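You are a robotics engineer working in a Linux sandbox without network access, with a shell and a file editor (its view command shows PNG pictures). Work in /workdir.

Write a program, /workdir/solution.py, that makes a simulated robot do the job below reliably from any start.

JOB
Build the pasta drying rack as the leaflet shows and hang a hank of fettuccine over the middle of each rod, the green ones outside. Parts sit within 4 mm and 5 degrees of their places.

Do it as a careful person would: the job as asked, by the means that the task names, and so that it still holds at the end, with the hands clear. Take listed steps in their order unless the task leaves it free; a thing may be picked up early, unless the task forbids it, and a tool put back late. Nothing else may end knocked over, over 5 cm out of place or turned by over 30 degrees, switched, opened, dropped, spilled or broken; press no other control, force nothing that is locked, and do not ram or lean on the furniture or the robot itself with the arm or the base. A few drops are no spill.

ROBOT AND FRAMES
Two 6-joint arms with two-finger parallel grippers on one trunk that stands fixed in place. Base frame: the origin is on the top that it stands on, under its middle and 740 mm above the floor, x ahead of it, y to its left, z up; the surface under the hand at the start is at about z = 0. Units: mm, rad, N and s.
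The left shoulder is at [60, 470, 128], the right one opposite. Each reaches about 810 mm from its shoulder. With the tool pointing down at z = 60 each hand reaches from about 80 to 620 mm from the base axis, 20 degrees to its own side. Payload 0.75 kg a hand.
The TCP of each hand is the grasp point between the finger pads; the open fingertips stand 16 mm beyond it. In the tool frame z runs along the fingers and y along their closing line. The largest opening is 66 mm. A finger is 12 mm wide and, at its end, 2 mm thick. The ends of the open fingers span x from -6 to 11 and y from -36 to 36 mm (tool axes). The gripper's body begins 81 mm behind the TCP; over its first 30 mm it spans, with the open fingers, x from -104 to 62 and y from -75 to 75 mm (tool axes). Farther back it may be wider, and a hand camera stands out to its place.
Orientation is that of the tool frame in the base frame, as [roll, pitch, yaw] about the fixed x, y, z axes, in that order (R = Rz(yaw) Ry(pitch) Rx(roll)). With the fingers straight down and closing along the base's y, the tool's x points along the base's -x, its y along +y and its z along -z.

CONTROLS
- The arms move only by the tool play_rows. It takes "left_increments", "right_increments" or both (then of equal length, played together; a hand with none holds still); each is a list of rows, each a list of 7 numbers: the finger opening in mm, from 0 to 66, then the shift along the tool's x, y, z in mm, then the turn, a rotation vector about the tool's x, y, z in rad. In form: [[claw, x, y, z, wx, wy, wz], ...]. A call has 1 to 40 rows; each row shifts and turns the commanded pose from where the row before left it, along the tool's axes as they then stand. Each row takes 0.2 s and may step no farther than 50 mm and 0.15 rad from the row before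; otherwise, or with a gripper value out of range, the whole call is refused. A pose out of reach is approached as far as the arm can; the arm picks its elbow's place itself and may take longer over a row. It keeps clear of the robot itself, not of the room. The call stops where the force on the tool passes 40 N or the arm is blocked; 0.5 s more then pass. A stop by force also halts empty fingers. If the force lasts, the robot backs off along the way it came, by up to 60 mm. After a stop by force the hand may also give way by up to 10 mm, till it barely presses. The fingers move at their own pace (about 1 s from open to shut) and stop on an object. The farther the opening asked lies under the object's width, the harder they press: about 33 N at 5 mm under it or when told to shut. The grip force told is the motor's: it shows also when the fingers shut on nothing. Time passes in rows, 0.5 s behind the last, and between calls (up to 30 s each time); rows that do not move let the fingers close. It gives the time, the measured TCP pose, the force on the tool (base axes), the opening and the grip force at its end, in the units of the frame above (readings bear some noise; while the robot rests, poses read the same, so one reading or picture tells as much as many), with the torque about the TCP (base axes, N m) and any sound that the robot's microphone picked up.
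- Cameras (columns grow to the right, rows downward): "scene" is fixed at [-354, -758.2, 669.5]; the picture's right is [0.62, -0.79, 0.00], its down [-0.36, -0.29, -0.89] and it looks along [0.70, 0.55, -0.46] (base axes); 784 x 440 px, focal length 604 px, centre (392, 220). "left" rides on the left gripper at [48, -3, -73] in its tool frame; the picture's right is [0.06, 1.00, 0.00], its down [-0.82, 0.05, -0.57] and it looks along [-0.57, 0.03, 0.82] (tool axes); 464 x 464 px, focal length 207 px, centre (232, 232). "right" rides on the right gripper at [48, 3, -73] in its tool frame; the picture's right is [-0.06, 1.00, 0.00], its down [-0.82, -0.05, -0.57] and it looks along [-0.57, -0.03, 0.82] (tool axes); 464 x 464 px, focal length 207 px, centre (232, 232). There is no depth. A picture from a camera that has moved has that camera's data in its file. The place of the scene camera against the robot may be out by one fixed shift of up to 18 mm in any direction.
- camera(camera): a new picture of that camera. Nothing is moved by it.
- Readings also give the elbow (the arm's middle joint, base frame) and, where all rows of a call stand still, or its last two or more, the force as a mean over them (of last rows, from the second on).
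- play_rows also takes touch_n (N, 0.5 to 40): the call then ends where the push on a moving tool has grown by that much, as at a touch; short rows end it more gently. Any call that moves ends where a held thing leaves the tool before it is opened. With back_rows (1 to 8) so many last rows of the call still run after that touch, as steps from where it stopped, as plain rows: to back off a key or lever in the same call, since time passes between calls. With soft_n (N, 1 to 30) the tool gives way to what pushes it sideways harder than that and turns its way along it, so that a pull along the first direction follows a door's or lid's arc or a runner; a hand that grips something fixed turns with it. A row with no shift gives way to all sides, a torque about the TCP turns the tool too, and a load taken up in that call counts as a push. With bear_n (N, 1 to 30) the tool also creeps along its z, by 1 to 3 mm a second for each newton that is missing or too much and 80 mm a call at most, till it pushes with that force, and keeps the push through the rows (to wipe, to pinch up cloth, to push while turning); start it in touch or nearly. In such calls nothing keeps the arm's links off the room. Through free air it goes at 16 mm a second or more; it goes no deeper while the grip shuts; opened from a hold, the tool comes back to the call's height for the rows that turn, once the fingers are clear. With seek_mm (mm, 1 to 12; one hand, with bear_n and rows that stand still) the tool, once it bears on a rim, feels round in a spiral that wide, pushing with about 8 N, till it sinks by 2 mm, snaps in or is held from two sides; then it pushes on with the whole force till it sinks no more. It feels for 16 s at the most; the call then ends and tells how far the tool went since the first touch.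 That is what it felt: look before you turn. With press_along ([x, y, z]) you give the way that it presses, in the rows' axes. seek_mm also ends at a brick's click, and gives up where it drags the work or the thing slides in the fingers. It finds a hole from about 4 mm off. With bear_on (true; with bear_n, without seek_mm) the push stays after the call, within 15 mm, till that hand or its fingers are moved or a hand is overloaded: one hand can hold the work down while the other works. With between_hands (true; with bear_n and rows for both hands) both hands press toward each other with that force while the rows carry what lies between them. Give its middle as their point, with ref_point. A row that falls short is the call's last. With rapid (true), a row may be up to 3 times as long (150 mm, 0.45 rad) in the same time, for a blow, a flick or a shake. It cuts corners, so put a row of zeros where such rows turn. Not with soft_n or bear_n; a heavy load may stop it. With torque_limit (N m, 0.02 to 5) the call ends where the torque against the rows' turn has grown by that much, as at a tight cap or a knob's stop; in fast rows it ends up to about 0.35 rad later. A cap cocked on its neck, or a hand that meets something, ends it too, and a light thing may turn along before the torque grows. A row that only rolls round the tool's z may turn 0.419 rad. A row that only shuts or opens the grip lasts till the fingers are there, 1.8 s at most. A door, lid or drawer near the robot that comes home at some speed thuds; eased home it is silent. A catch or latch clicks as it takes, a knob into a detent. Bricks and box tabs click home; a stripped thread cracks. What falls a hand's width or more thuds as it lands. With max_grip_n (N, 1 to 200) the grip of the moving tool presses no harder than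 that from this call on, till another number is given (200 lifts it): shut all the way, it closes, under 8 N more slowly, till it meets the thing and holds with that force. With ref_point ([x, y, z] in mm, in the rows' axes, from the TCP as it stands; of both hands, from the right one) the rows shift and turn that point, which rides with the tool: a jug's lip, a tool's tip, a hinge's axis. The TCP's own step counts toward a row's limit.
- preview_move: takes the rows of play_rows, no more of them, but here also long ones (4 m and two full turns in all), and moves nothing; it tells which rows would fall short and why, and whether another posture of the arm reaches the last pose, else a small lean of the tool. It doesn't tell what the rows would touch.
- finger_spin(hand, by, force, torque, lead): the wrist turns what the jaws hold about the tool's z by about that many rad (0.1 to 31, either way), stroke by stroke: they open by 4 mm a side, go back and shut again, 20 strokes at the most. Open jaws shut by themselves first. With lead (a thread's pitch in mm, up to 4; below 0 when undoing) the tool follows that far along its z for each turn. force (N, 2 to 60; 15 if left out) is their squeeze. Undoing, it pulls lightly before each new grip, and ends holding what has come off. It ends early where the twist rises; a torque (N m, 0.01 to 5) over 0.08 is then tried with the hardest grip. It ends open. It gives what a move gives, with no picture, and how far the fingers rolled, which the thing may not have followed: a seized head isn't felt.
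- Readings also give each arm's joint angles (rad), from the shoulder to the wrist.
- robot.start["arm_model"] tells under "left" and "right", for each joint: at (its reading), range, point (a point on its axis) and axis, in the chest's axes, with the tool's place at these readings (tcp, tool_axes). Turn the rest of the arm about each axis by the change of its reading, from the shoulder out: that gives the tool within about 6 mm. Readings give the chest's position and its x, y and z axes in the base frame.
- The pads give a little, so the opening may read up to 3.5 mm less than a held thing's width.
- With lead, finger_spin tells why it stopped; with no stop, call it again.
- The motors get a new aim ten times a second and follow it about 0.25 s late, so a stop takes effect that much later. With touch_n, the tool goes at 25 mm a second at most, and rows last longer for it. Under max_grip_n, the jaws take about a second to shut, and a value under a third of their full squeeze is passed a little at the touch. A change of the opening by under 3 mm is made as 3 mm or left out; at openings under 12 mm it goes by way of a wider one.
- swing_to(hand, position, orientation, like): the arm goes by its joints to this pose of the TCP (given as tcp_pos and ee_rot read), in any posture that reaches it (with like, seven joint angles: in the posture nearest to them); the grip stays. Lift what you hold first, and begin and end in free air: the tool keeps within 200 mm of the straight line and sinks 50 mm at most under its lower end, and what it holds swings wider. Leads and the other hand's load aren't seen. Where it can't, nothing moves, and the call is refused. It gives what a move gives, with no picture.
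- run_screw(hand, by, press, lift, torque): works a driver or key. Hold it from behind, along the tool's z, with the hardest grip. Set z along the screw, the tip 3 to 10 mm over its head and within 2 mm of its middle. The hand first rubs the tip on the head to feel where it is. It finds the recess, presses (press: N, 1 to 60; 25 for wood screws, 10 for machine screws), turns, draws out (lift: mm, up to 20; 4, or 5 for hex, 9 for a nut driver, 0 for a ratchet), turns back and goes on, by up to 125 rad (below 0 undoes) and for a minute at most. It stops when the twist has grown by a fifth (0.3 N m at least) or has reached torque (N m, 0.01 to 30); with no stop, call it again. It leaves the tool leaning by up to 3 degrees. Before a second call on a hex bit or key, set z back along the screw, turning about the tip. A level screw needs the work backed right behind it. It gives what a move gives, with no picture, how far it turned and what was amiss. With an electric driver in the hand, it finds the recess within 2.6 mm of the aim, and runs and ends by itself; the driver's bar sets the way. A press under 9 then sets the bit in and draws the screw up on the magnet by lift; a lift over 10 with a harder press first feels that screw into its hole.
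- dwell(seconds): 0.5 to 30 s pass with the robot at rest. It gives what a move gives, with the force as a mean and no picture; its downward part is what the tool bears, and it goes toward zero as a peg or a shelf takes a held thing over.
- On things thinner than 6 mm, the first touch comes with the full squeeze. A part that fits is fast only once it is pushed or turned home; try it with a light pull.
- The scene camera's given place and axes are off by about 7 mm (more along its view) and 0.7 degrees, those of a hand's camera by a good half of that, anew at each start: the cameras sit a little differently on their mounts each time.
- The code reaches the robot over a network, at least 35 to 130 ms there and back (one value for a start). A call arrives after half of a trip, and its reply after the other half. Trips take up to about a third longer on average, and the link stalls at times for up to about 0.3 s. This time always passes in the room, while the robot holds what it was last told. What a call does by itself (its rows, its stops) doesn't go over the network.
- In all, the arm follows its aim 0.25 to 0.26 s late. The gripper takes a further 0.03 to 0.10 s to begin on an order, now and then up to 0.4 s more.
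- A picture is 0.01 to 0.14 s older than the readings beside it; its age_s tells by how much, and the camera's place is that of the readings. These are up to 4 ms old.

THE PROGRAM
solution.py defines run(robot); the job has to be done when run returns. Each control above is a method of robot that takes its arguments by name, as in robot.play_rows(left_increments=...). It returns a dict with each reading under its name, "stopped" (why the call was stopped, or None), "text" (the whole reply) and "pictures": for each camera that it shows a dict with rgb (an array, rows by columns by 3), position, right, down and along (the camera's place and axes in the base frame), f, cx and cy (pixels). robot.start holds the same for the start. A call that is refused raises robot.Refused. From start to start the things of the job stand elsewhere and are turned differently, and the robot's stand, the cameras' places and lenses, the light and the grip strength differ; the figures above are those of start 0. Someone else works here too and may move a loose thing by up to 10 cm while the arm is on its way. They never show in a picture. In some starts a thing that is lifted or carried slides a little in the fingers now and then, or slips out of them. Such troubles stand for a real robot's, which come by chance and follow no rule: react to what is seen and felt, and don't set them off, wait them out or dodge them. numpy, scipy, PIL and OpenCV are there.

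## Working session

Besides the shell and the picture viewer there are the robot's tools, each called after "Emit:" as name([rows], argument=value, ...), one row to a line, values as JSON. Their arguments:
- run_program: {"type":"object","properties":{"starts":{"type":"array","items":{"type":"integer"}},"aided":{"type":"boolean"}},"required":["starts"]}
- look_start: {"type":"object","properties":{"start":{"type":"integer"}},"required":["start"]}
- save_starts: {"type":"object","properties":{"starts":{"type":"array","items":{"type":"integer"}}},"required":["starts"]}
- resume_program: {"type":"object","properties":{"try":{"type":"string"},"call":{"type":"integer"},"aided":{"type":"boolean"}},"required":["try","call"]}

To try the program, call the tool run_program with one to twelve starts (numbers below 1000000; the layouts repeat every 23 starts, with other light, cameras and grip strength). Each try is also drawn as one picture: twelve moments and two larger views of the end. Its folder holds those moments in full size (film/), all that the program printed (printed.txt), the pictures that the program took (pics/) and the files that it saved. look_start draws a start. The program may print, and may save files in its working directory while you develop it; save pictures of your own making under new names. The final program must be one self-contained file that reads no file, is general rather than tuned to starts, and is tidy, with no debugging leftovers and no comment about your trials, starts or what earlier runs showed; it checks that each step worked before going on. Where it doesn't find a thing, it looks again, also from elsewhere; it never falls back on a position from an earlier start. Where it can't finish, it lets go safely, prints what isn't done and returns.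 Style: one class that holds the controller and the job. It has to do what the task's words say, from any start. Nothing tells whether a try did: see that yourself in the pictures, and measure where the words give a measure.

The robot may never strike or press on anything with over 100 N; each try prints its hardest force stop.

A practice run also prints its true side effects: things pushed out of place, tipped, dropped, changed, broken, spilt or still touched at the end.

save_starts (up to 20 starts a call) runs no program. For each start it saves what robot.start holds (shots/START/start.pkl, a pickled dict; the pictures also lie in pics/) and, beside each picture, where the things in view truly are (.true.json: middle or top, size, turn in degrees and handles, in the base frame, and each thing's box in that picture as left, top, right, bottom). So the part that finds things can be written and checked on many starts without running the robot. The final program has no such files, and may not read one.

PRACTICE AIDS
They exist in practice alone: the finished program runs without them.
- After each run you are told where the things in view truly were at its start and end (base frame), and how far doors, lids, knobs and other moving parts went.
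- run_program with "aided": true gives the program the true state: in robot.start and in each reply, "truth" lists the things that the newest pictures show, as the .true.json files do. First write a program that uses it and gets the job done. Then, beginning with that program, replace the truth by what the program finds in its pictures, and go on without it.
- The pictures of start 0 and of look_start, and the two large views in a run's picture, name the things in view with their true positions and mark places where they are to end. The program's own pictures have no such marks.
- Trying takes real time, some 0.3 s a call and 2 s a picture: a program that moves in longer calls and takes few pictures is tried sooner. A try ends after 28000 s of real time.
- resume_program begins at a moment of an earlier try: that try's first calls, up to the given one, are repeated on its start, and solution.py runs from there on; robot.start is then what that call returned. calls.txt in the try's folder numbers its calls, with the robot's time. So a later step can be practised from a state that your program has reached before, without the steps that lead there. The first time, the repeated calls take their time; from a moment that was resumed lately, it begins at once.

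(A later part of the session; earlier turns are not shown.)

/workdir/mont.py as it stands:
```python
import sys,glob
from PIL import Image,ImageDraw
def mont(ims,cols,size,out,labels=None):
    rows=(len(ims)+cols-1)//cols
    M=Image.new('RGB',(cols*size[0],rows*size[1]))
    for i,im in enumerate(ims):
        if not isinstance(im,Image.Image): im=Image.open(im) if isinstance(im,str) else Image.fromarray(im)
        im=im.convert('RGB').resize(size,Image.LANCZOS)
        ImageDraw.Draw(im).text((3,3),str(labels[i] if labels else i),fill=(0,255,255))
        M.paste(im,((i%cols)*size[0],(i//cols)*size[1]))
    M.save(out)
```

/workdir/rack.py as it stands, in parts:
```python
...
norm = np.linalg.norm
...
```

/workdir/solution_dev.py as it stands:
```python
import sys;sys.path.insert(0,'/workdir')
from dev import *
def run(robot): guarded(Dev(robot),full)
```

```bash
cd /workdir && cat > jd.py <<'E'
"lines: start bx by yaw | posts | bars | rods | yellow | green  (x y pairs)"
import sys,numpy as np
H=[[(95,0)],[(95,0)],[(0,30),(0,80)],[(0,30)],[(0,80)]]
for l in sys.stdin:
    if not l.strip(): continue
    g=[np.array(p.split(),float) for p in l.split('|')];s,bx,by,a=g[0];a=np.radians(a);R=np.array([[np.cos(a),np.sin(a)],[-np.sin(a),np.cos(a)]])
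    P=[(p.reshape(-1,2)-[bx,by])@R.T for p in g[1:]]
    E=[[min(np.linalg.norm(np.abs(q)-h) for h in hs) for q in p] for p,hs in zip(P,H)]
    onrod=[np.linalg.norm(P[2]-q,axis=1).min() for q in np.vstack(P[3:])]
    print(int(s),*[n+' '+' '.join('%.1f'%e for e in es)+' |' for n,es in zip(('post','bar','rod','yellow','green','hank-rod'),E+[onrod])],'max %.1f'%max(sum(E,onrod)))
E
python3 jd.py <<'E'
99 325 -141 13|418 -120 233 -162|418 -120 233 -162|341 -219 317 -112 307 -64 333 -169|317 -112 332 -170|342 -219 308 -64
100 301 -182 168|208 -163 394 -201|207 -163 394 -201|293 -212 305 -152 284 -261 316 -104|307 -152 293 -211|317 -104 285 -261
101 371 -27 157|284 10 458 -65|458 -65 284 10|385 0 360 -55 402 46 340 -101|385 -1 360 -55|402 46 341 -101
102 299 -57 -1|393 -59 204 -54|204 -54 393 -59|300 23 299 -87 299 -26 298 -137|298 -87 299 -26|297 -137 299 23
103 276 -25 -26|360 -67 191 17|360 -67 190 17|289 2 310 47 239 -96 262 -52|289 2 261 -53|239 -96 310 47
104 248 -46 19|338 -15 159 -78|159 -78 338 -15|239 -18 259 -75 224 30 275 -122|239 -17 260 -75|222 29 275 -122
105 367 -35 -16|276 -9 459 -61|276 -9 459 -61|357 -63 377 -6 393 41 345 -111|358 -63 376 -6|391 42 345 -111
106 281 -48 95|290 -143 272 46|290 -143 272 46|361 -43 202 -57 311 -46 252 -52|312 -47 252 -51|202 -56 361 -42
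107 253 -43 -96|243 -137 264 51|243 -137 264 51|333 -52 174 -37 283 -47 224 -40|224 -41 283 -47|333 -53 174 -35
108 394 -52 -75|369 40 419 -143|369 40 419 -143|471 -29 317 -75 423 -46 364 -59|423 -44 365 -59|317 -74 472 -32
110 333 -106 138|263 -42 404 -169|263 -43 404 -169|315 -129 386 -46 281 -166 355 -84|314 -128 354 -84|280 -165 387 -46
112 293 -132 17|384 -104 202 -159|384 -104 202 -159|270 -55 317 -208 303 -160 285 -103|285 -103 301 -161|271 -55 317 -207
E
python3 - <<'E'
from mont import mont
import glob
ims=[];lab=[]
for s,c in ((100,372),(107,394),(110,115)):
    L=[l.split() for l in open(f'runs/028_start{s}/calls.txt')]
    cams=[int(l[0]) for l in L if l[-1]=='camera']
    fs=[f for f in sorted(glob.glob(f'runs/028_start{s}/pics/*.png')) if '/000_' not in f]
    cams=cams[-len(fs):]
    k=max(i for i,n in enumerate(cams) if n<c)
    for i in range(k-1,k+4): ims.append(fs[i]);lab.append(f'{s}:{cams[i]}')
mont(ims,5,(390,390),'v/a.jpg',lab)
E
```

```text
99 post 0.6 0.7 | bar 0.6 0.7 | rod 2.0 1.3 0.9 1.8 | yellow 1.3 0.3 | green 1.0 1.4 | hank-rod 0.0 1.4 1.0 1.0 | max 2.0
100 post 0.8 0.8 | bar 1.3 0.8 | rod 1.9 2.3 0.8 1.7 | yellow 0.7 1.8 | green 0.7 1.0 | hank-rod 2.0 1.0 1.0 1.0 | max 2.3
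101 post 0.5 1.0 | bar 1.0 0.5 | rod 2.4 0.8 0.7 0.4 | yellow 2.8 0.8 | green 0.7 1.3 | hank-rod 1.0 0.0 0.0 1.0 | max 2.8
102 post 1.0 1.3 | bar 1.3 1.0 | rod 0.4 0.5 1.1 0.4 | yellow 0.5 1.1 | green 0.6 1.4 | hank-rod 1.0 0.0 1.0 1.0 | max 1.4
103 post 1.4 0.5 | bar 1.4 0.7 | rod 0.2 1.1 2.1 0.8 | yellow 0.2 2.1 | green 2.1 1.1 | hank-rod 0.0 1.4 0.0 0.0 | max 2.1
104 post 0.2 1.4 | bar 1.4 0.2 | rod 0.8 1.4 2.1 1.0 | yellow 1.0 2.3 | green 0.6 1.0 | hank-rod 1.0 1.0 2.2 0.0 | max 2.3
105 post 0.4 0.7 | bar 0.4 0.7 | rod 1.9 1.7 4.1 0.9 | yellow 1.1 0.7 | green 2.0 0.9 | hank-rod 1.0 1.0 2.2 0.0 | max 4.1
106 post 0.8 1.0 | bar 0.8 1.0 | rod 2.0 2.1 0.6 1.6 | yellow 2.0 1.0 | green 1.2 1.0 | hank-rod 1.4 1.0 1.0 1.0 | max 2.1
107 post 0.5 1.2 | bar 0.5 1.2 | rod 0.8 2.4 0.9 0.8 | yellow 1.4 0.9 | green 1.7 0.7 | hank-rod 1.0 0.0 1.0 2.0 | max 2.4
108 post 0.5 0.9 | bar 0.5 0.9 | rod 2.3 2.3 1.8 1.3 | yellow 0.2 0.8 | green 1.3 1.0 | hank-rod 2.0 1.0 1.0 3.2 | max 3.2
110 post 0.7 0.7 | bar 0.8 0.7 | rod 2.2 0.8 1.6 1.9 | yellow 1.1 1.0 | green 0.7 0.7 | hank-rod 1.4 1.0 1.4 1.0 | max 2.2
112 post 0.3 0.8 | bar 0.3 0.8 | rod 0.6 0.8 1.4 0.8 | yellow 0.8 0.8 | green 1.5 1.6 | hank-rod 0.0 2.2 1.0 1.0 | max 2.2
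```

View /workdir/v/a.jpg

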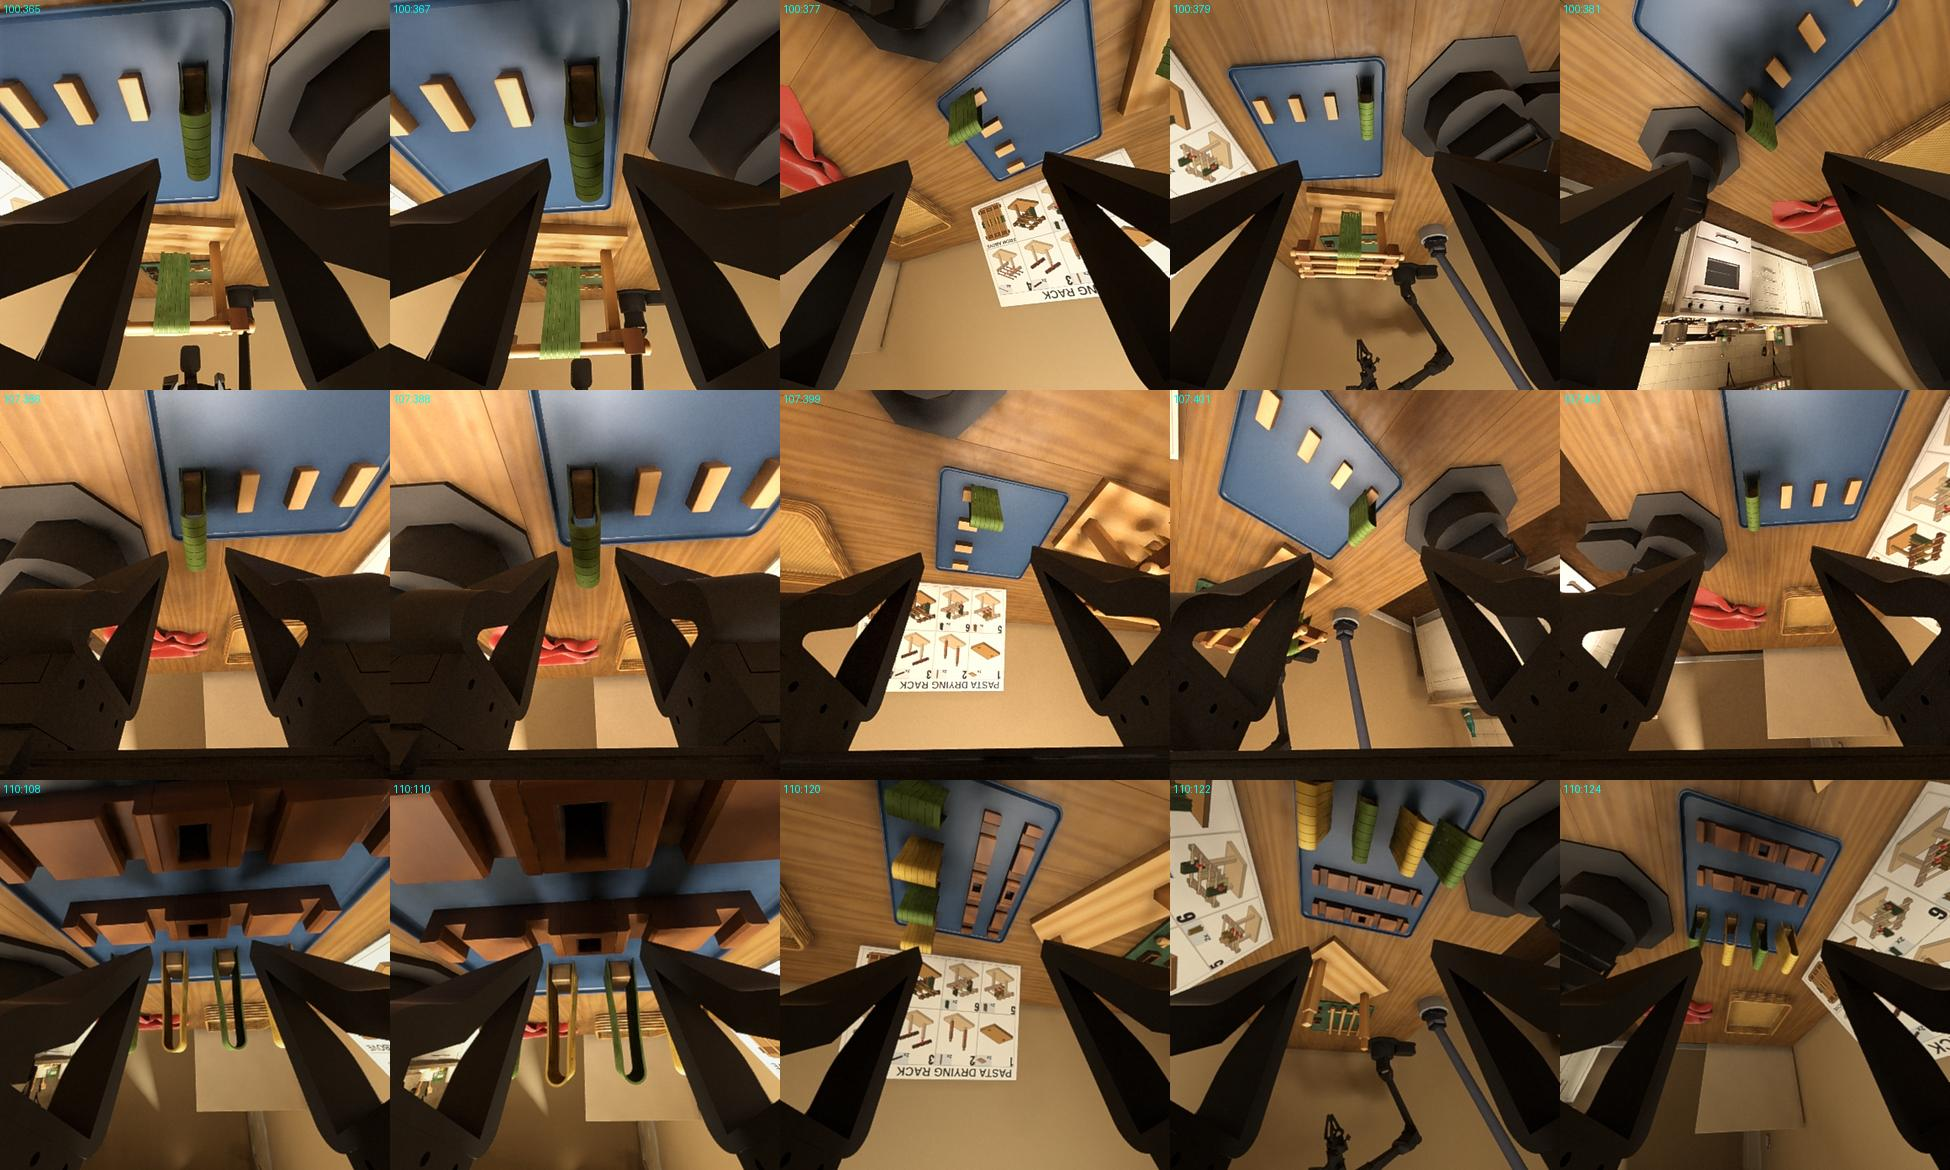

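```bash
cd /workdir && cp solution.py solution_028.py && cp solution_dev.py solution.py && cat summ.py
```

```text
import sys,re,glob
for f in sorted(glob.glob(f'runs/{sys.argv[1]}_*/log.txt'),key=lambda f:int(re.findall(r'start(\d+)',f)[0])):
    out=[];cur=None
    for l in open(f):
        w=l.split()
        if len(w)<2: continue
        if w[1]=='PICK': kind=w[2][:2];n=0
        elif w[1] in('INSERT','STAGE-IN-SEAT'): cur=f"{kind}:{w[2]}{w[3]}{w[4]}";n0=int(w[0]);n=0;hs=[]
        elif w[1]=='look' and cur: hs.append(w[2])
        elif w[1]=='END' and cur:
            e=[float(x) for x in re.findall(r'-?[\d.]+',l.split('[')[1].split(']')[0])]
            out.append(f"{cur}/{int(w[0])-n0}c/{sum(x*x for x in e[:3])**.5:.0f}"+(f"({e[0]:.0f})" if abs(e[0])>2.5 else ''));cur=None
        elif w[1]=='TROUBLE': out.append('T!');cur=None
        elif w[1]=='SETDOWN': out.append('down')
        elif w[1]=='FIND': out.append('find')
    s=' '.join(out);s=re.sub(r'(T! find ){3,}','T!find... ',s)
    print(re.findall(r'start(\d+)',f)[0],s)
```

Emit:
run_program(starts=[112,105,102,104], aided=true)

```text
start 112: the program ran to its end; ended at 700 s after 437 calls; force stops 0; side effects: none; picture: runs/029_start112/film.png
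truly, at the start (base frame, mm): drying rack base middle [293.0, -132.0, 12.0], turned 17.0 degrees; rack post middle [417.0, 165.0, 101.0], turned -90.0 degrees; notched arm middle [339.0, -337.0, 17.0], turned -94.0 degrees; rack post middle [417.0, 70.0, 101.0], turned -90.0 degrees; notched arm middle [335.0, -397.0, 17.0], turned -94.0 degrees; drying rod middle [230.0, 145.0, 22.0], turned -90.0 degrees; spinach fettuccine hank middle [239.0, -478.0, 59.0], turned -94.0 degrees; drying rod middle [273.0, 145.0, 22.0], turned -90.0 degrees; egg fettuccine hank middle [298.0, -483.0, 59.0], turned -94.0 degrees; drying rod middle [316.0, 145.0, 22.0], turned -90.0 degrees; egg fettuccine hank middle [418.0, -491.0, 59.0], turned -94.0 degrees; drying rod middle [359.0, 145.0, 22.0], turned -90.0 degrees; spinach fettuccine hank middle [358.0, -487.0, 59.0], turned -94.0 degrees; pasta tray middle [333.0, -425.0, 12.0], turned -94.0 degrees; leaflet middle [613.0, -468.0, 133.0], turned -89.0 degrees; rod tray middle [325.0, 145.0, 11.0], turned -90.0 degrees
truly, at the end (base frame, mm): drying rack base middle [294.0, -130.0, 12.0], turned 17.0 degrees; rack post middle [385.0, -103.0, 101.0], turned -73.0 degrees; notched arm middle [385.0, -103.0, 182.0], turned 17.0 degrees; rack post middle [203.0, -158.0, 101.0], turned -73.0 degrees; notched arm middle [203.0, -158.0, 182.0], turned 17.0 degrees; drying rod middle [316.0, -207.0, 189.0], turned -163.0 degrees; spinach fettuccine hank middle [318.0, -207.0, 143.0], turned -163.0 degrees; drying rod middle [301.0, -159.0, 189.0], turned -163.0 degrees; egg fettuccine hank middle [303.0, -159.0, 143.0], turned 17.0 degrees; drying rod middle [273.0, -54.0, 189.0], turned 17.0 degrees; egg fettuccine hank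 middle [284.0, -102.0, 143.0], turned -163.0 degrees; drying rod middle [285.0, -102.0, 189.0], turned 17.0 degrees; spinach fettuccine hank middle [273.0, -54.0, 143.0], turned -163.0 degrees; pasta tray middle [333.0, -425.0, 12.0], turned -94.0 degrees; leaflet middle [613.0, -468.0, 133.0], turned -89.0 degrees; rod tray middle [325.0, 145.0, 11.0], turned -90.0 degrees
124 Trouble: the bar is not where it was
126 find bar
  !! 377 play_rows stopped in row 7 (right hand): the held thing left the tool; the commanded pose is now the measured one []
377 Trouble: the right arm was stopped: stopped in row 7 (right hand): the held thing left the tool; the commanded pose is now the measured one
381 find green hank
The rack is built and the pasta hangs on it.
JUDGE ro1/0/0 ro2/0/0 ro2/0/0 ro1/0/0 ye0/0/0 ye1/0/0 ba1/0/0 ba0/0/0 po1/0/0 po0/0/0 gr1/0/0 gr2/0/0

start 105: the program ran to its end; ended at 659 s after 450 calls; force stops 0; side effects: none; picture: runs/029_start105/film.png
truly, at the start (base frame, mm): drying rack base middle [367.0, -35.0, 12.0], turned -16.0 degrees; rack post middle [415.0, 278.0, 101.0], turned -85.0 degrees; notched arm middle [325.0, -247.0, 17.0], turned -90.0 degrees; rack post middle [423.0, 183.0, 101.0], turned -85.0 degrees; notched arm middle [325.0, -307.0, 17.0], turned -90.0 degrees; drying rod middle [230.0, 242.0, 22.0], turned -85.0 degrees; spinach fettuccine hank middle [235.0, -395.0, 59.0], turned -90.0 degrees; drying rod middle [273.0, 245.0, 22.0], turned -85.0 degrees; egg fettuccine hank middle [295.0, -395.0, 59.0], turned -90.0 degrees; drying rod middle [316.0, 249.0, 22.0], turned -85.0 degrees; egg fettuccine hank middle [493.0, -396.0, 39.0], turned -90.0 degrees; drying rod middle [359.0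, 253.0, 22.0], turned -85.0 degrees; spinach fettuccine hank middle [355.0, -395.0, 59.0], turned -90.0 degrees; pasta tray middle [325.0, -335.0, 12.0], turned -90.0 degrees; leaflet middle [610.0, -380.0, 133.0], turned -90.0 degrees; rod tray middle [325.0, 250.0, 11.0], turned -85.0 degrees
truly, at the end (base frame, mm): drying rack base middle [368.0, -35.0, 12.0], turned -16.0 degrees; rack post middle [459.0, -61.0, 101.0], turned -16.0 degrees; notched arm middle [276.0, -10.0, 182.0], turned 164.0 degrees; rack post middle [276.0, -9.0, 101.0], turned -106.0 degrees; notched arm middle [459.0, -61.0, 182.0], turned 164.0 degrees; drying rod middle [377.0, -7.0, 189.0], turned 164.0 degrees; spinach fettuccine hank middle [343.0, -111.0, 143.0], turned -16.0 degrees; drying rod middle [357.0, -64.0, 189.0], turned -16.0 degrees; egg fettuccine hank middle [359.0, -64.0, 143.0], turned -16.0 degrees; drying rod middle [391.0, 42.0, 189.0], turned -16.0 degrees; egg fettuccine hank middle [376.0, -7.0, 143.0], turned -16.0 degrees; drying rod middle [343.0, -111.0, 189.0], turned 164.0 degrees; spinach fettuccine hank middle [390.0, 42.0, 143.0], turned -16.0 degrees; pasta tray middle [325.0, -335.0, 12.0], turned -90.0 degrees; rod tray middle [324.0, 250.0, 11.0], turned -85.0 degrees; leaflet middle [610.0, -380.0, 133.0], turned -90.0 degrees
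33 find yellow hank
330 setdown yellow hank
The rack is built and the pasta hangs on it.
JUDGE ro1/0/0 ro3/0/0 ro1/0/0 ro3/0/0 ye1/0/0 ye1/0/0 ba1/0/0 ba0/0/0 po0/0/0 po1/0/0 gr3/0/0 gr0/0/0

start 102: the program ran to its end; ended at 545 s after 391 calls; force stops 0; side effects: none; picture: runs/029_start102/film.png
truly, at the start (base frame, mm): drying rack base middle [298.0, -56.0, 12.0], turned -1.0 degrees; rack post middle [417.0, 265.0, 101.0], turned -90.0 degrees; notched arm middle [324.0, -251.0, 17.0], turned -92.0 degrees; rack post middle [417.0, 170.0, 101.0], turned -90.0 degrees; notched arm middle [322.0, -311.0, 17.0], turned -92.0 degrees; drying rod middle [230.0, 245.0, 22.0], turned -90.0 degrees; spinach fettuccine hank middle [229.0, -396.0, 59.0], turned -92.0 degrees; drying rod middle [273.0, 245.0, 22.0], turned -90.0 degrees; egg fettuccine hank middle [289.0, -398.0, 59.0], turned -92.0 degrees; drying rod middle [316.0, 245.0, 22.0], turned -90.0 degrees; egg fettuccine hank middle [409.0, -402.0, 59.0], turned -92.0 degrees; drying rod middle [359.0, 245.0, 22.0], turned -90.0 degrees; spinach fettuccine hank middle [349.0, -400.0, 59.0], turned -92.0 degrees; rod tray middle [325.0, 245.0, 11.0], turned -90.0 degrees; pasta tray middle [321.0, -339.0, 12.0], turned -92.0 degrees; leaflet middle [610.0, -380.0, 133.0], turned -90.0 degrees
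truly, at the end (base frame, mm): drying rack base middle [299.0, -57.0, 12.0], turned -1.0 degrees; rack post middle [393.0, -59.0, 101.0], turned -91.0 degrees; notched arm middle [204.0, -54.0, 182.0], turned 179.0 degrees; rack post middle [204.0, -54.0, 101.0], turned -91.0 degrees; notched arm middle [393.0, -59.0, 182.0], turned -1.0 degrees; drying rod middle [299.0, -27.0, 189.0], turned 179.0 degrees; spinach fettuccine hank middle [296.0, -137.0, 143.0], turned 179.0 degrees; drying rod middle [298.0, -87.0, 189.0], turned 179.0 degrees; egg fettuccine hank middle [299.0, -27.0, 143.0], turned -1.0 degrees; drying rod middle [301.0, 24.0, 189.0], turned 179.0 degrees; egg fettuccine hank middle [298.0, -87.0, 143.0], turned -1.0 degrees; drying rod middle [297.0, -137.0, 189.0], turned 179.0 degrees; spinach fettuccine hank middle [302.0, 24.0, 143.0], turned -1.0 degrees; pasta tray middle [321.0, -339.0, 12.0], turned -92.0 degrees; rod tray middle [324.0, 245.0, 11.0], turned -90.0 degrees; leaflet middle [610.0, -380.0, 133.0], turned -90.0 degrees
The rack is built and the pasta hangs on it.
JUDGE ro1/0/0 ro0/0/0 ro1/0/0 ro1/0/0 ye1/0/0 ye0/0/0 ba1/0/0 ba1/0/0 po1/0/0 po1/0/0 gr2/0/0 gr2/0/0

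start 104: the program ran to its end; ended at 744 s after 466 calls; force stops 0; side effects: none; picture: runs/029_start104/film.png
truly, at the start (base frame, mm): drying rack base middle [249.0, -47.0, 12.0], turned 20.0 degrees; rack post middle [417.0, 265.0, 101.0], turned -90.0 degrees; notched arm middle [332.0, -231.0, 17.0], turned -95.0 degrees; rack post middle [417.0, 170.0, 101.0], turned -90.0 degrees; notched arm middle [327.0, -291.0, 17.0], turned -95.0 degrees; drying rod middle [230.0, 245.0, 22.0], turned -90.0 degrees; spinach fettuccine hank middle [230.0, -371.0, 59.0], turned -95.0 degrees; drying rod middle [273.0, 245.0, 22.0], turned -90.0 degrees; egg fettuccine hank middle [289.0, -376.0, 59.0], turned -95.0 degrees; drying rod middle [316.0, 245.0, 22.0], turned -90.0 degrees; egg fettuccine hank middle [409.0, -387.0, 59.0], turned -95.0 degrees; drying rod middle [359.0, 245.0, 22.0], turned -90.0 degrees; spinach fettuccine hank middle [349.0, -381.0, 59.0], turned -95.0 degrees; pasta tray middle [324.0, -319.0, 12.0], turned -95.0 degrees; rod tray middle [325.0, 245.0, 11.0], turned -90.0 degrees; leaflet middle [613.0, -282.0, 133.0], turned -92.0 degrees
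truly, at the end (base frame, mm): drying rack base middle [249.0, -44.0, 12.0], turned 19.0 degrees; rack post middle [158.0, -75.0, 101.0], turned -161.0 degrees; notched arm middle [158.0, -75.0, 182.0], turned -161.0 degrees; rack post middle [339.0, -14.0, 101.0], turned -71.0 degrees; notched arm middle [339.0, -14.0, 182.0], turned 19.0 degrees; drying rod middle [238.0, -17.0, 189.0], turned -161.0 degrees; spinach fettuccine hank middle [224.0, 31.0, 143.0], turned 19.0 degrees; drying rod middle [258.0, -73.0, 189.0], turned 19.0 degrees; egg fettuccine hank middle [240.0, -16.0, 143.0], turned -161.0 degrees; drying rod middle [224.0, 31.0, 189.0], turned -161.0 degrees; egg fettuccine hank middle [258.0, -72.0, 143.0], turned 19.0 degrees; drying rod middle [274.0, -120.0, 189.0], turned 18.0 degrees; spinach fettuccine hank middle [274.0, -120.0, 143.0], turned 18.0 degrees; pasta tray middle [324.0, -319.0, 12.0], turned -95.0 degrees; rod tray middle [324.0, 245.0, 11.0], turned -90.0 degrees; leaflet middle [613.0, -282.0, 133.0], turned -92.0 degrees
43 Trouble: the base is not where it was
46 find base
57 Trouble: the base is not where it was
60 find base
70 Trouble: the base is not where it was
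73 find base
83 Trouble: the base is not where it was
86 find base
The rack is built and the pasta hangs on it.
JUDGE ro2/0/0 ro1/0/0 ro1/0/0 ro1/1/0 ye1/0/0 ye1/0/0 ba1/0/0 ba1/0/0 po1/0/0 po1/0/0 gr1/0/0 gr1/1/0
```

```bash
cd /workdir && sed -n 1,75p runs/029_start104/log.txt | cut -c1-200; cat mo.py
```

```text
1   look l 
2   look r 
5   look l 
7   look l ro92/71 ro95/64 ro90/74 ro89/67 ro94/60 po90/47 po94/14
9   look l ro98/73 ro68/59 ro64/62 ro82/64 ro75/72 po95/52
11   look l ro98/86 ro82/52 ro89/57 ro82/63 ro84/71 po92/52 po94/66
11   recognise rod 0 True 1.11/0.81 (217,239,24 y-93 t3)
11   recognise rod 0 True 1.23/0.83 (260,236,22 y-93 t4)
11   recognise rod 0 True 1.24/0.84 (303,235,23 y-93 t2)
11   recognise rod 0 True 1.22/0.82 (347,233,24 y-93 t1)
11   recognise post 0 True 0.99/0.86 (405,250,102 y-94 t1)
11   recognise post 0 True 0.96/0.85 (400,154,101 y-93 t1)
11   recognise rod tray 0 True 1.32/0.92 (313,234,9 y-93 t1)
14   look r 
16   look r pa99/51 ba93/81 ba94/94 gr99/29 gr95/25 ye97/27 ye99/29
18   look r pa98/68 ba92/162 ba94/110 gr87/23 gr97/22 ye89/23 ye85/22
20   look r pa96/71 ba91/75 ba92/89 gr98/34 gr99/31 ye100/34 ye98/28
20   recognise bar 0 True 1.30/0.90 (341,-239,16 y-97 t1)
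20   recognise bar 0 True 1.32/0.92 (334,-299,15 y-96 t1)
20   recognise green hank 0 True 1.16/0.88 (235,-377,60 y-96 t0)
20   recognise green hank 0 True 1.21/0.90 (354,-390,60 y-96 t0)
20   recognise yellow hank 0 True 1.26/0.89 (294,-384,61 y-96 t0)
20   recognise yellow hank 0 True 1.17/0.87 (413,-397,60 y-96 t0)
20   recognise pasta tray 0 True 1.30/0.90 (331,-326,10 y-96 t1)
20   recognise leaflet 200 True 1.33/0.93 (604,-295,134 y-93 t31)
22   look r le100/23 pa100/35 ba96/109 ba98/37
24   look r 
26   look r le100/20 pa78/28 ba99/94
29   look l ro100/13
31   look l 
33   look l ro100/18 po92/45
33 SURVEY ro(325,245,11 y-90 t0) ro(229,245,23 y-90 t0) ro(272,244,22 y-90 t0) ro(315,244,22 y-90 t0) ro(359,244,22 y-90 t0) po(416,265,102 y-90 t1) po(416,170,102 y-90 t1) pa(326,-320,12 y-95 t0) ba(
33 PICK post l w22 l60 c0.1+0.0 at [416. 265. 102.] t 81.3 cpu 23
35   look l ba99/76 ro84/19 ro86/22 ro89/30 ro95/42 ro94/44 po94/107
37   look l ba98/82 ro94/16 ro85/19 ro94/24 ro93/35 ro97/39 po94/138
41   look l ba99/94 ro93/15 ro84/18 ro86/22 ro99/23 ro92/26 po*95/115
41 held 21.1 [-0.2 -0.1  1.3  0.5  0.3  0.8]
41 INSERT l w22 l60 c0.5+0.0 at [160. -80. 100.] swing [0. 0.]
43   look l ba4/29 po*97/115
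43 TROUBLE the base is not where it was
46 FIND base (249,-48,12 y-160 t0)
50   look r po97/35
52   look r pa100/14 ba99/19 po99/24
54   look r ro94/36 pa100/43 ro90/48 ro86/46 ba92/100 ba91/126 gr83/12 ye80/15
54   recognise base 130 True 1.36/0.96 (249,-47,13 y-160 t0)
54 found (248,-47,12 y-160 t0)
54 INSERT l w22 l60 c0.5+0.0 at [159. -80. 100.] swing [0. 0.]
57   look l ba2/31 po*95/115
57 TROUBLE the base is not where it was
60 FIND base (248,-47,12 y-160 t0)
64   look r le100/13 pa98/32 ba94/133 po98/41
66   look r 
68   look r le100/14 pa96/30 ba98/134
68   recognise base 130 True 1.33/0.93 (248,-47,12 y-160 t0)
68 found (248,-47,12 y-160 t0)
68 INSERT l w22 l61 c0.4+0.0 at [159. -80. 100.] swing [0. 0.]
70   look l ba5/24 po*95/116
70 TROUBLE the base is not where it was
73 FIND base (248,-47,12 y-160 t0)
77   look r le100/18 pa91/20 ba94/25 po96/42
79   look r pa100/13 ro80/23 ba99/18 po96/24
81   look r le100/13 pa99/29 ba98/134
81   recognise base 130 True 1.34/0.94 (248,-47,12 y-160 t0)
81 found (248,-47,12 y-160 t0)
81 INSERT l w22 l61 c0.4+0.0 at [159. -80. 100.] swing [0. 0.]
83   look l ba4/34 po*96/115
83 TROUBLE the base is not where it was
86 FIND base (248,-47,12 y-160 t0)
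90   look r le100/18 pa100/19 ba94/25 po97/42
92   look r pa100/12 ba97/17 po99/24
94   look r le100/14 pa99/29 ba98/147
94   recognise base 130 True 1.34/0.94 (248,-47,12 y-160 t0)
94 found (248,-47,12 y-160 t0)
94 INSERT l w22 l61 c0.4+0.0 at [159. -80. 100.] swing [0. 0.]
96   look l ba3/25 po*96/115
import cv2,numpy as np,sys
run=sys.argv[1];ns=list(map(int,sys.argv[2:]));c=3 if len(ns)>4 else 2;s=1800//3 if c==3 else 800
ims=[cv2.putText(cv2.resize(cv2.imread(f'runs/{run}/ov/{n:03d}.jpg'),(s,s),interpolation=cv2.INTER_AREA),str(n),(5,s-10),0,.8,(0,0,255),2) for n in ns]
while len(ims)%c: ims.append(0*ims[0])
cv2.imwrite('v/a.jpg',np.vstack([np.hstack(ims[i:i+c]) for i in range(0,len(ims),c)]))
```

```bash
cd /workdir && sed -n 75,100p runs/029_start104/log.txt | cut -c1-200; python3 mo.py 029_start104 22 29 33 43 57 96
```

```text
96   look l ba3/25 po*96/115
98   look r po*87/90 ba99/53
99   at [-2.1  3.1 31.1] miss [ 0.5  0.6 -0.9] F [  8. -15.  -2.]
100   look l ba98/42 po*95/116
101   look r ba97/44 po*92/105
102   at [-2.2  2.4 25.5] miss [ 0.4 -0.2 -1.4] F [ 3. -7.  1.]
103   at [-2.5  2.9 19.9] miss [-0.3  0.7  2.8] F [-5. 12.  4.]
104   at [-0.3 -0.8 15.8] miss [-3.8  2.7 -0.8] F [  9. -16.  -4.]
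105   at [ 0.7 -1.  19.1] miss [-2.4  2.1  6. ] F [-5. 13.  4.]
106   at [-0.5 -0.3 17.8] miss [-1.5  0.7  6.8] F [-6. 14.  5.]
107   at [ 3.  -0.4 32.2] miss [ 0.5 -2.8  0.4] F [ 4. -9. -4.]
108   look l ba100/40 po*98/116
109   look r ba98/48 po*87/98
110   at [ 4.3  0.9 26.9] miss [ 1.8 -1.6 -0.1] F [-3.  4.  2.]
111   at [ 1.8  5.2 28.7] miss [-0.5  2.9  2.5] F [-7. 11. -0.]
112   at [ 2.1  3.1 23.4] miss [-0.5  0.4 -1.6] F [  8. -15.  -4.]
113   at [ 2.4  3.  20.5] miss [0.2 0.8 3.5] F [-2.  7.  5.]
114   at [-0.3 -1.5 17.3] miss [3.3 2.1 0.8] F [  7. -17.  -5.]
115   at [-1.3 -2.8 16.5] miss [1.7 0.2 3.4] F [-4.  9.  1.]
116   at [-0.8 -2.5 12.3] miss [ 0.3 -1.4  1.3] F [-4. 10.  2.]
117   at [-1.  -2.6  3.3] miss [-1.  -2.6  1.8] F [-4. 12.  4.]
118   at [-0.7 -1.7  1. ] miss [-0.7 -1.7  3.5] F [-2.  5.  2.]
119   look l ba86/56 po*93/108
119      truth drying rack base [249.0, -44.0, 12.0] 19.0 0
120   look r ba98/37 po*95/104
123   look l ba95/48 po95/105
```

View /workdir/v/a.jpg

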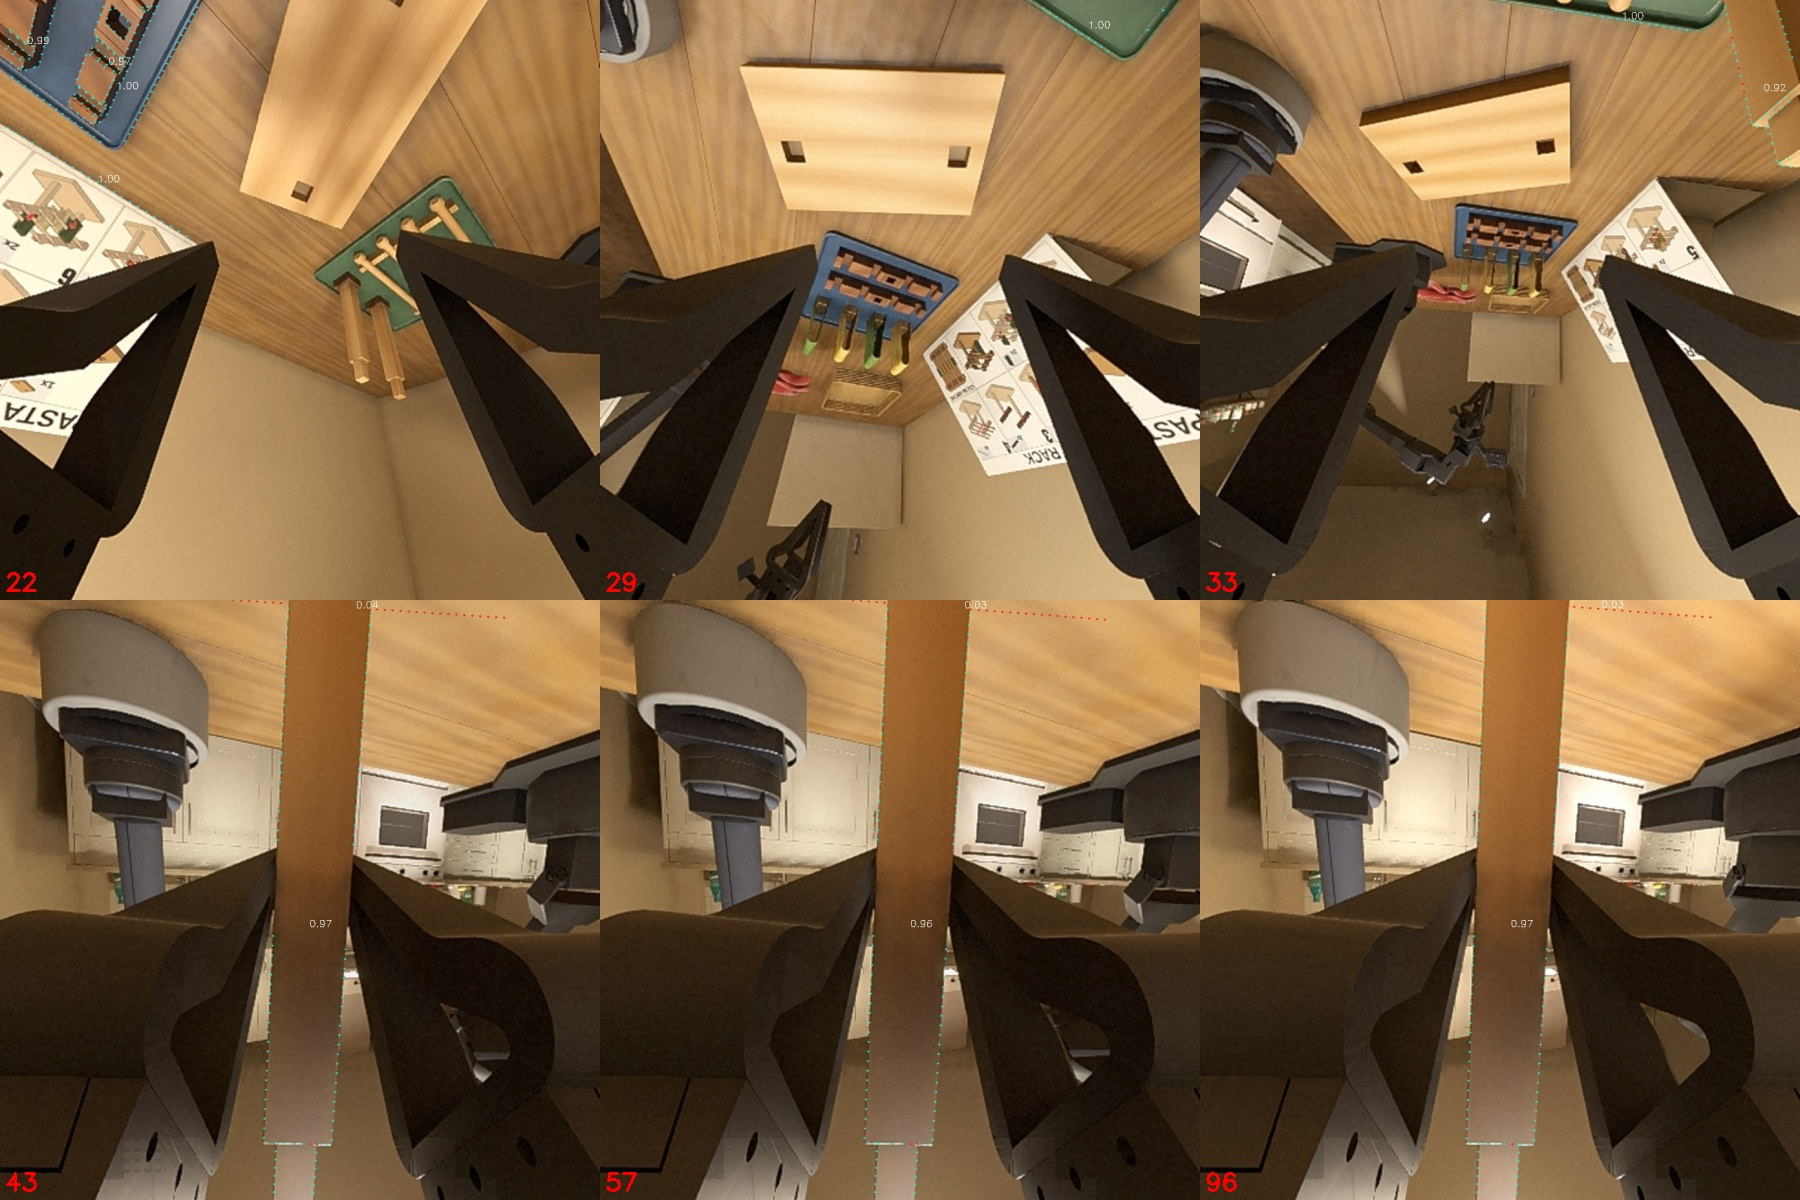

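```bash
cd /workdir && cat > raw.py <<'E'
import sys,glob
from mont import mont
run=sys.argv[1];a,b=map(int,sys.argv[2:4]);step=int(sys.argv[4]) if len(sys.argv)>4 else 1
L=[l.split() for l in open(f'runs/{run}/calls.txt')]
cams=[int(l[0]) for l in L if l[-1]=='camera']
fs=[f for f in sorted(glob.glob(f'runs/{run}/pics/*.png')) if '/000_' not in f]
print(len(cams),len(fs));cams=cams[-len(fs):]
sel=[(f,n) for f,n in zip(fs,cams) if a<=n<=b][::step]
mont([f for f,n in sel],8,(240,240),'v/a.jpg',[f'{n}{f[-8]}' for f,n in sel])
E
python3 raw.py 028_start112 0 115
```

```text
197 197
```

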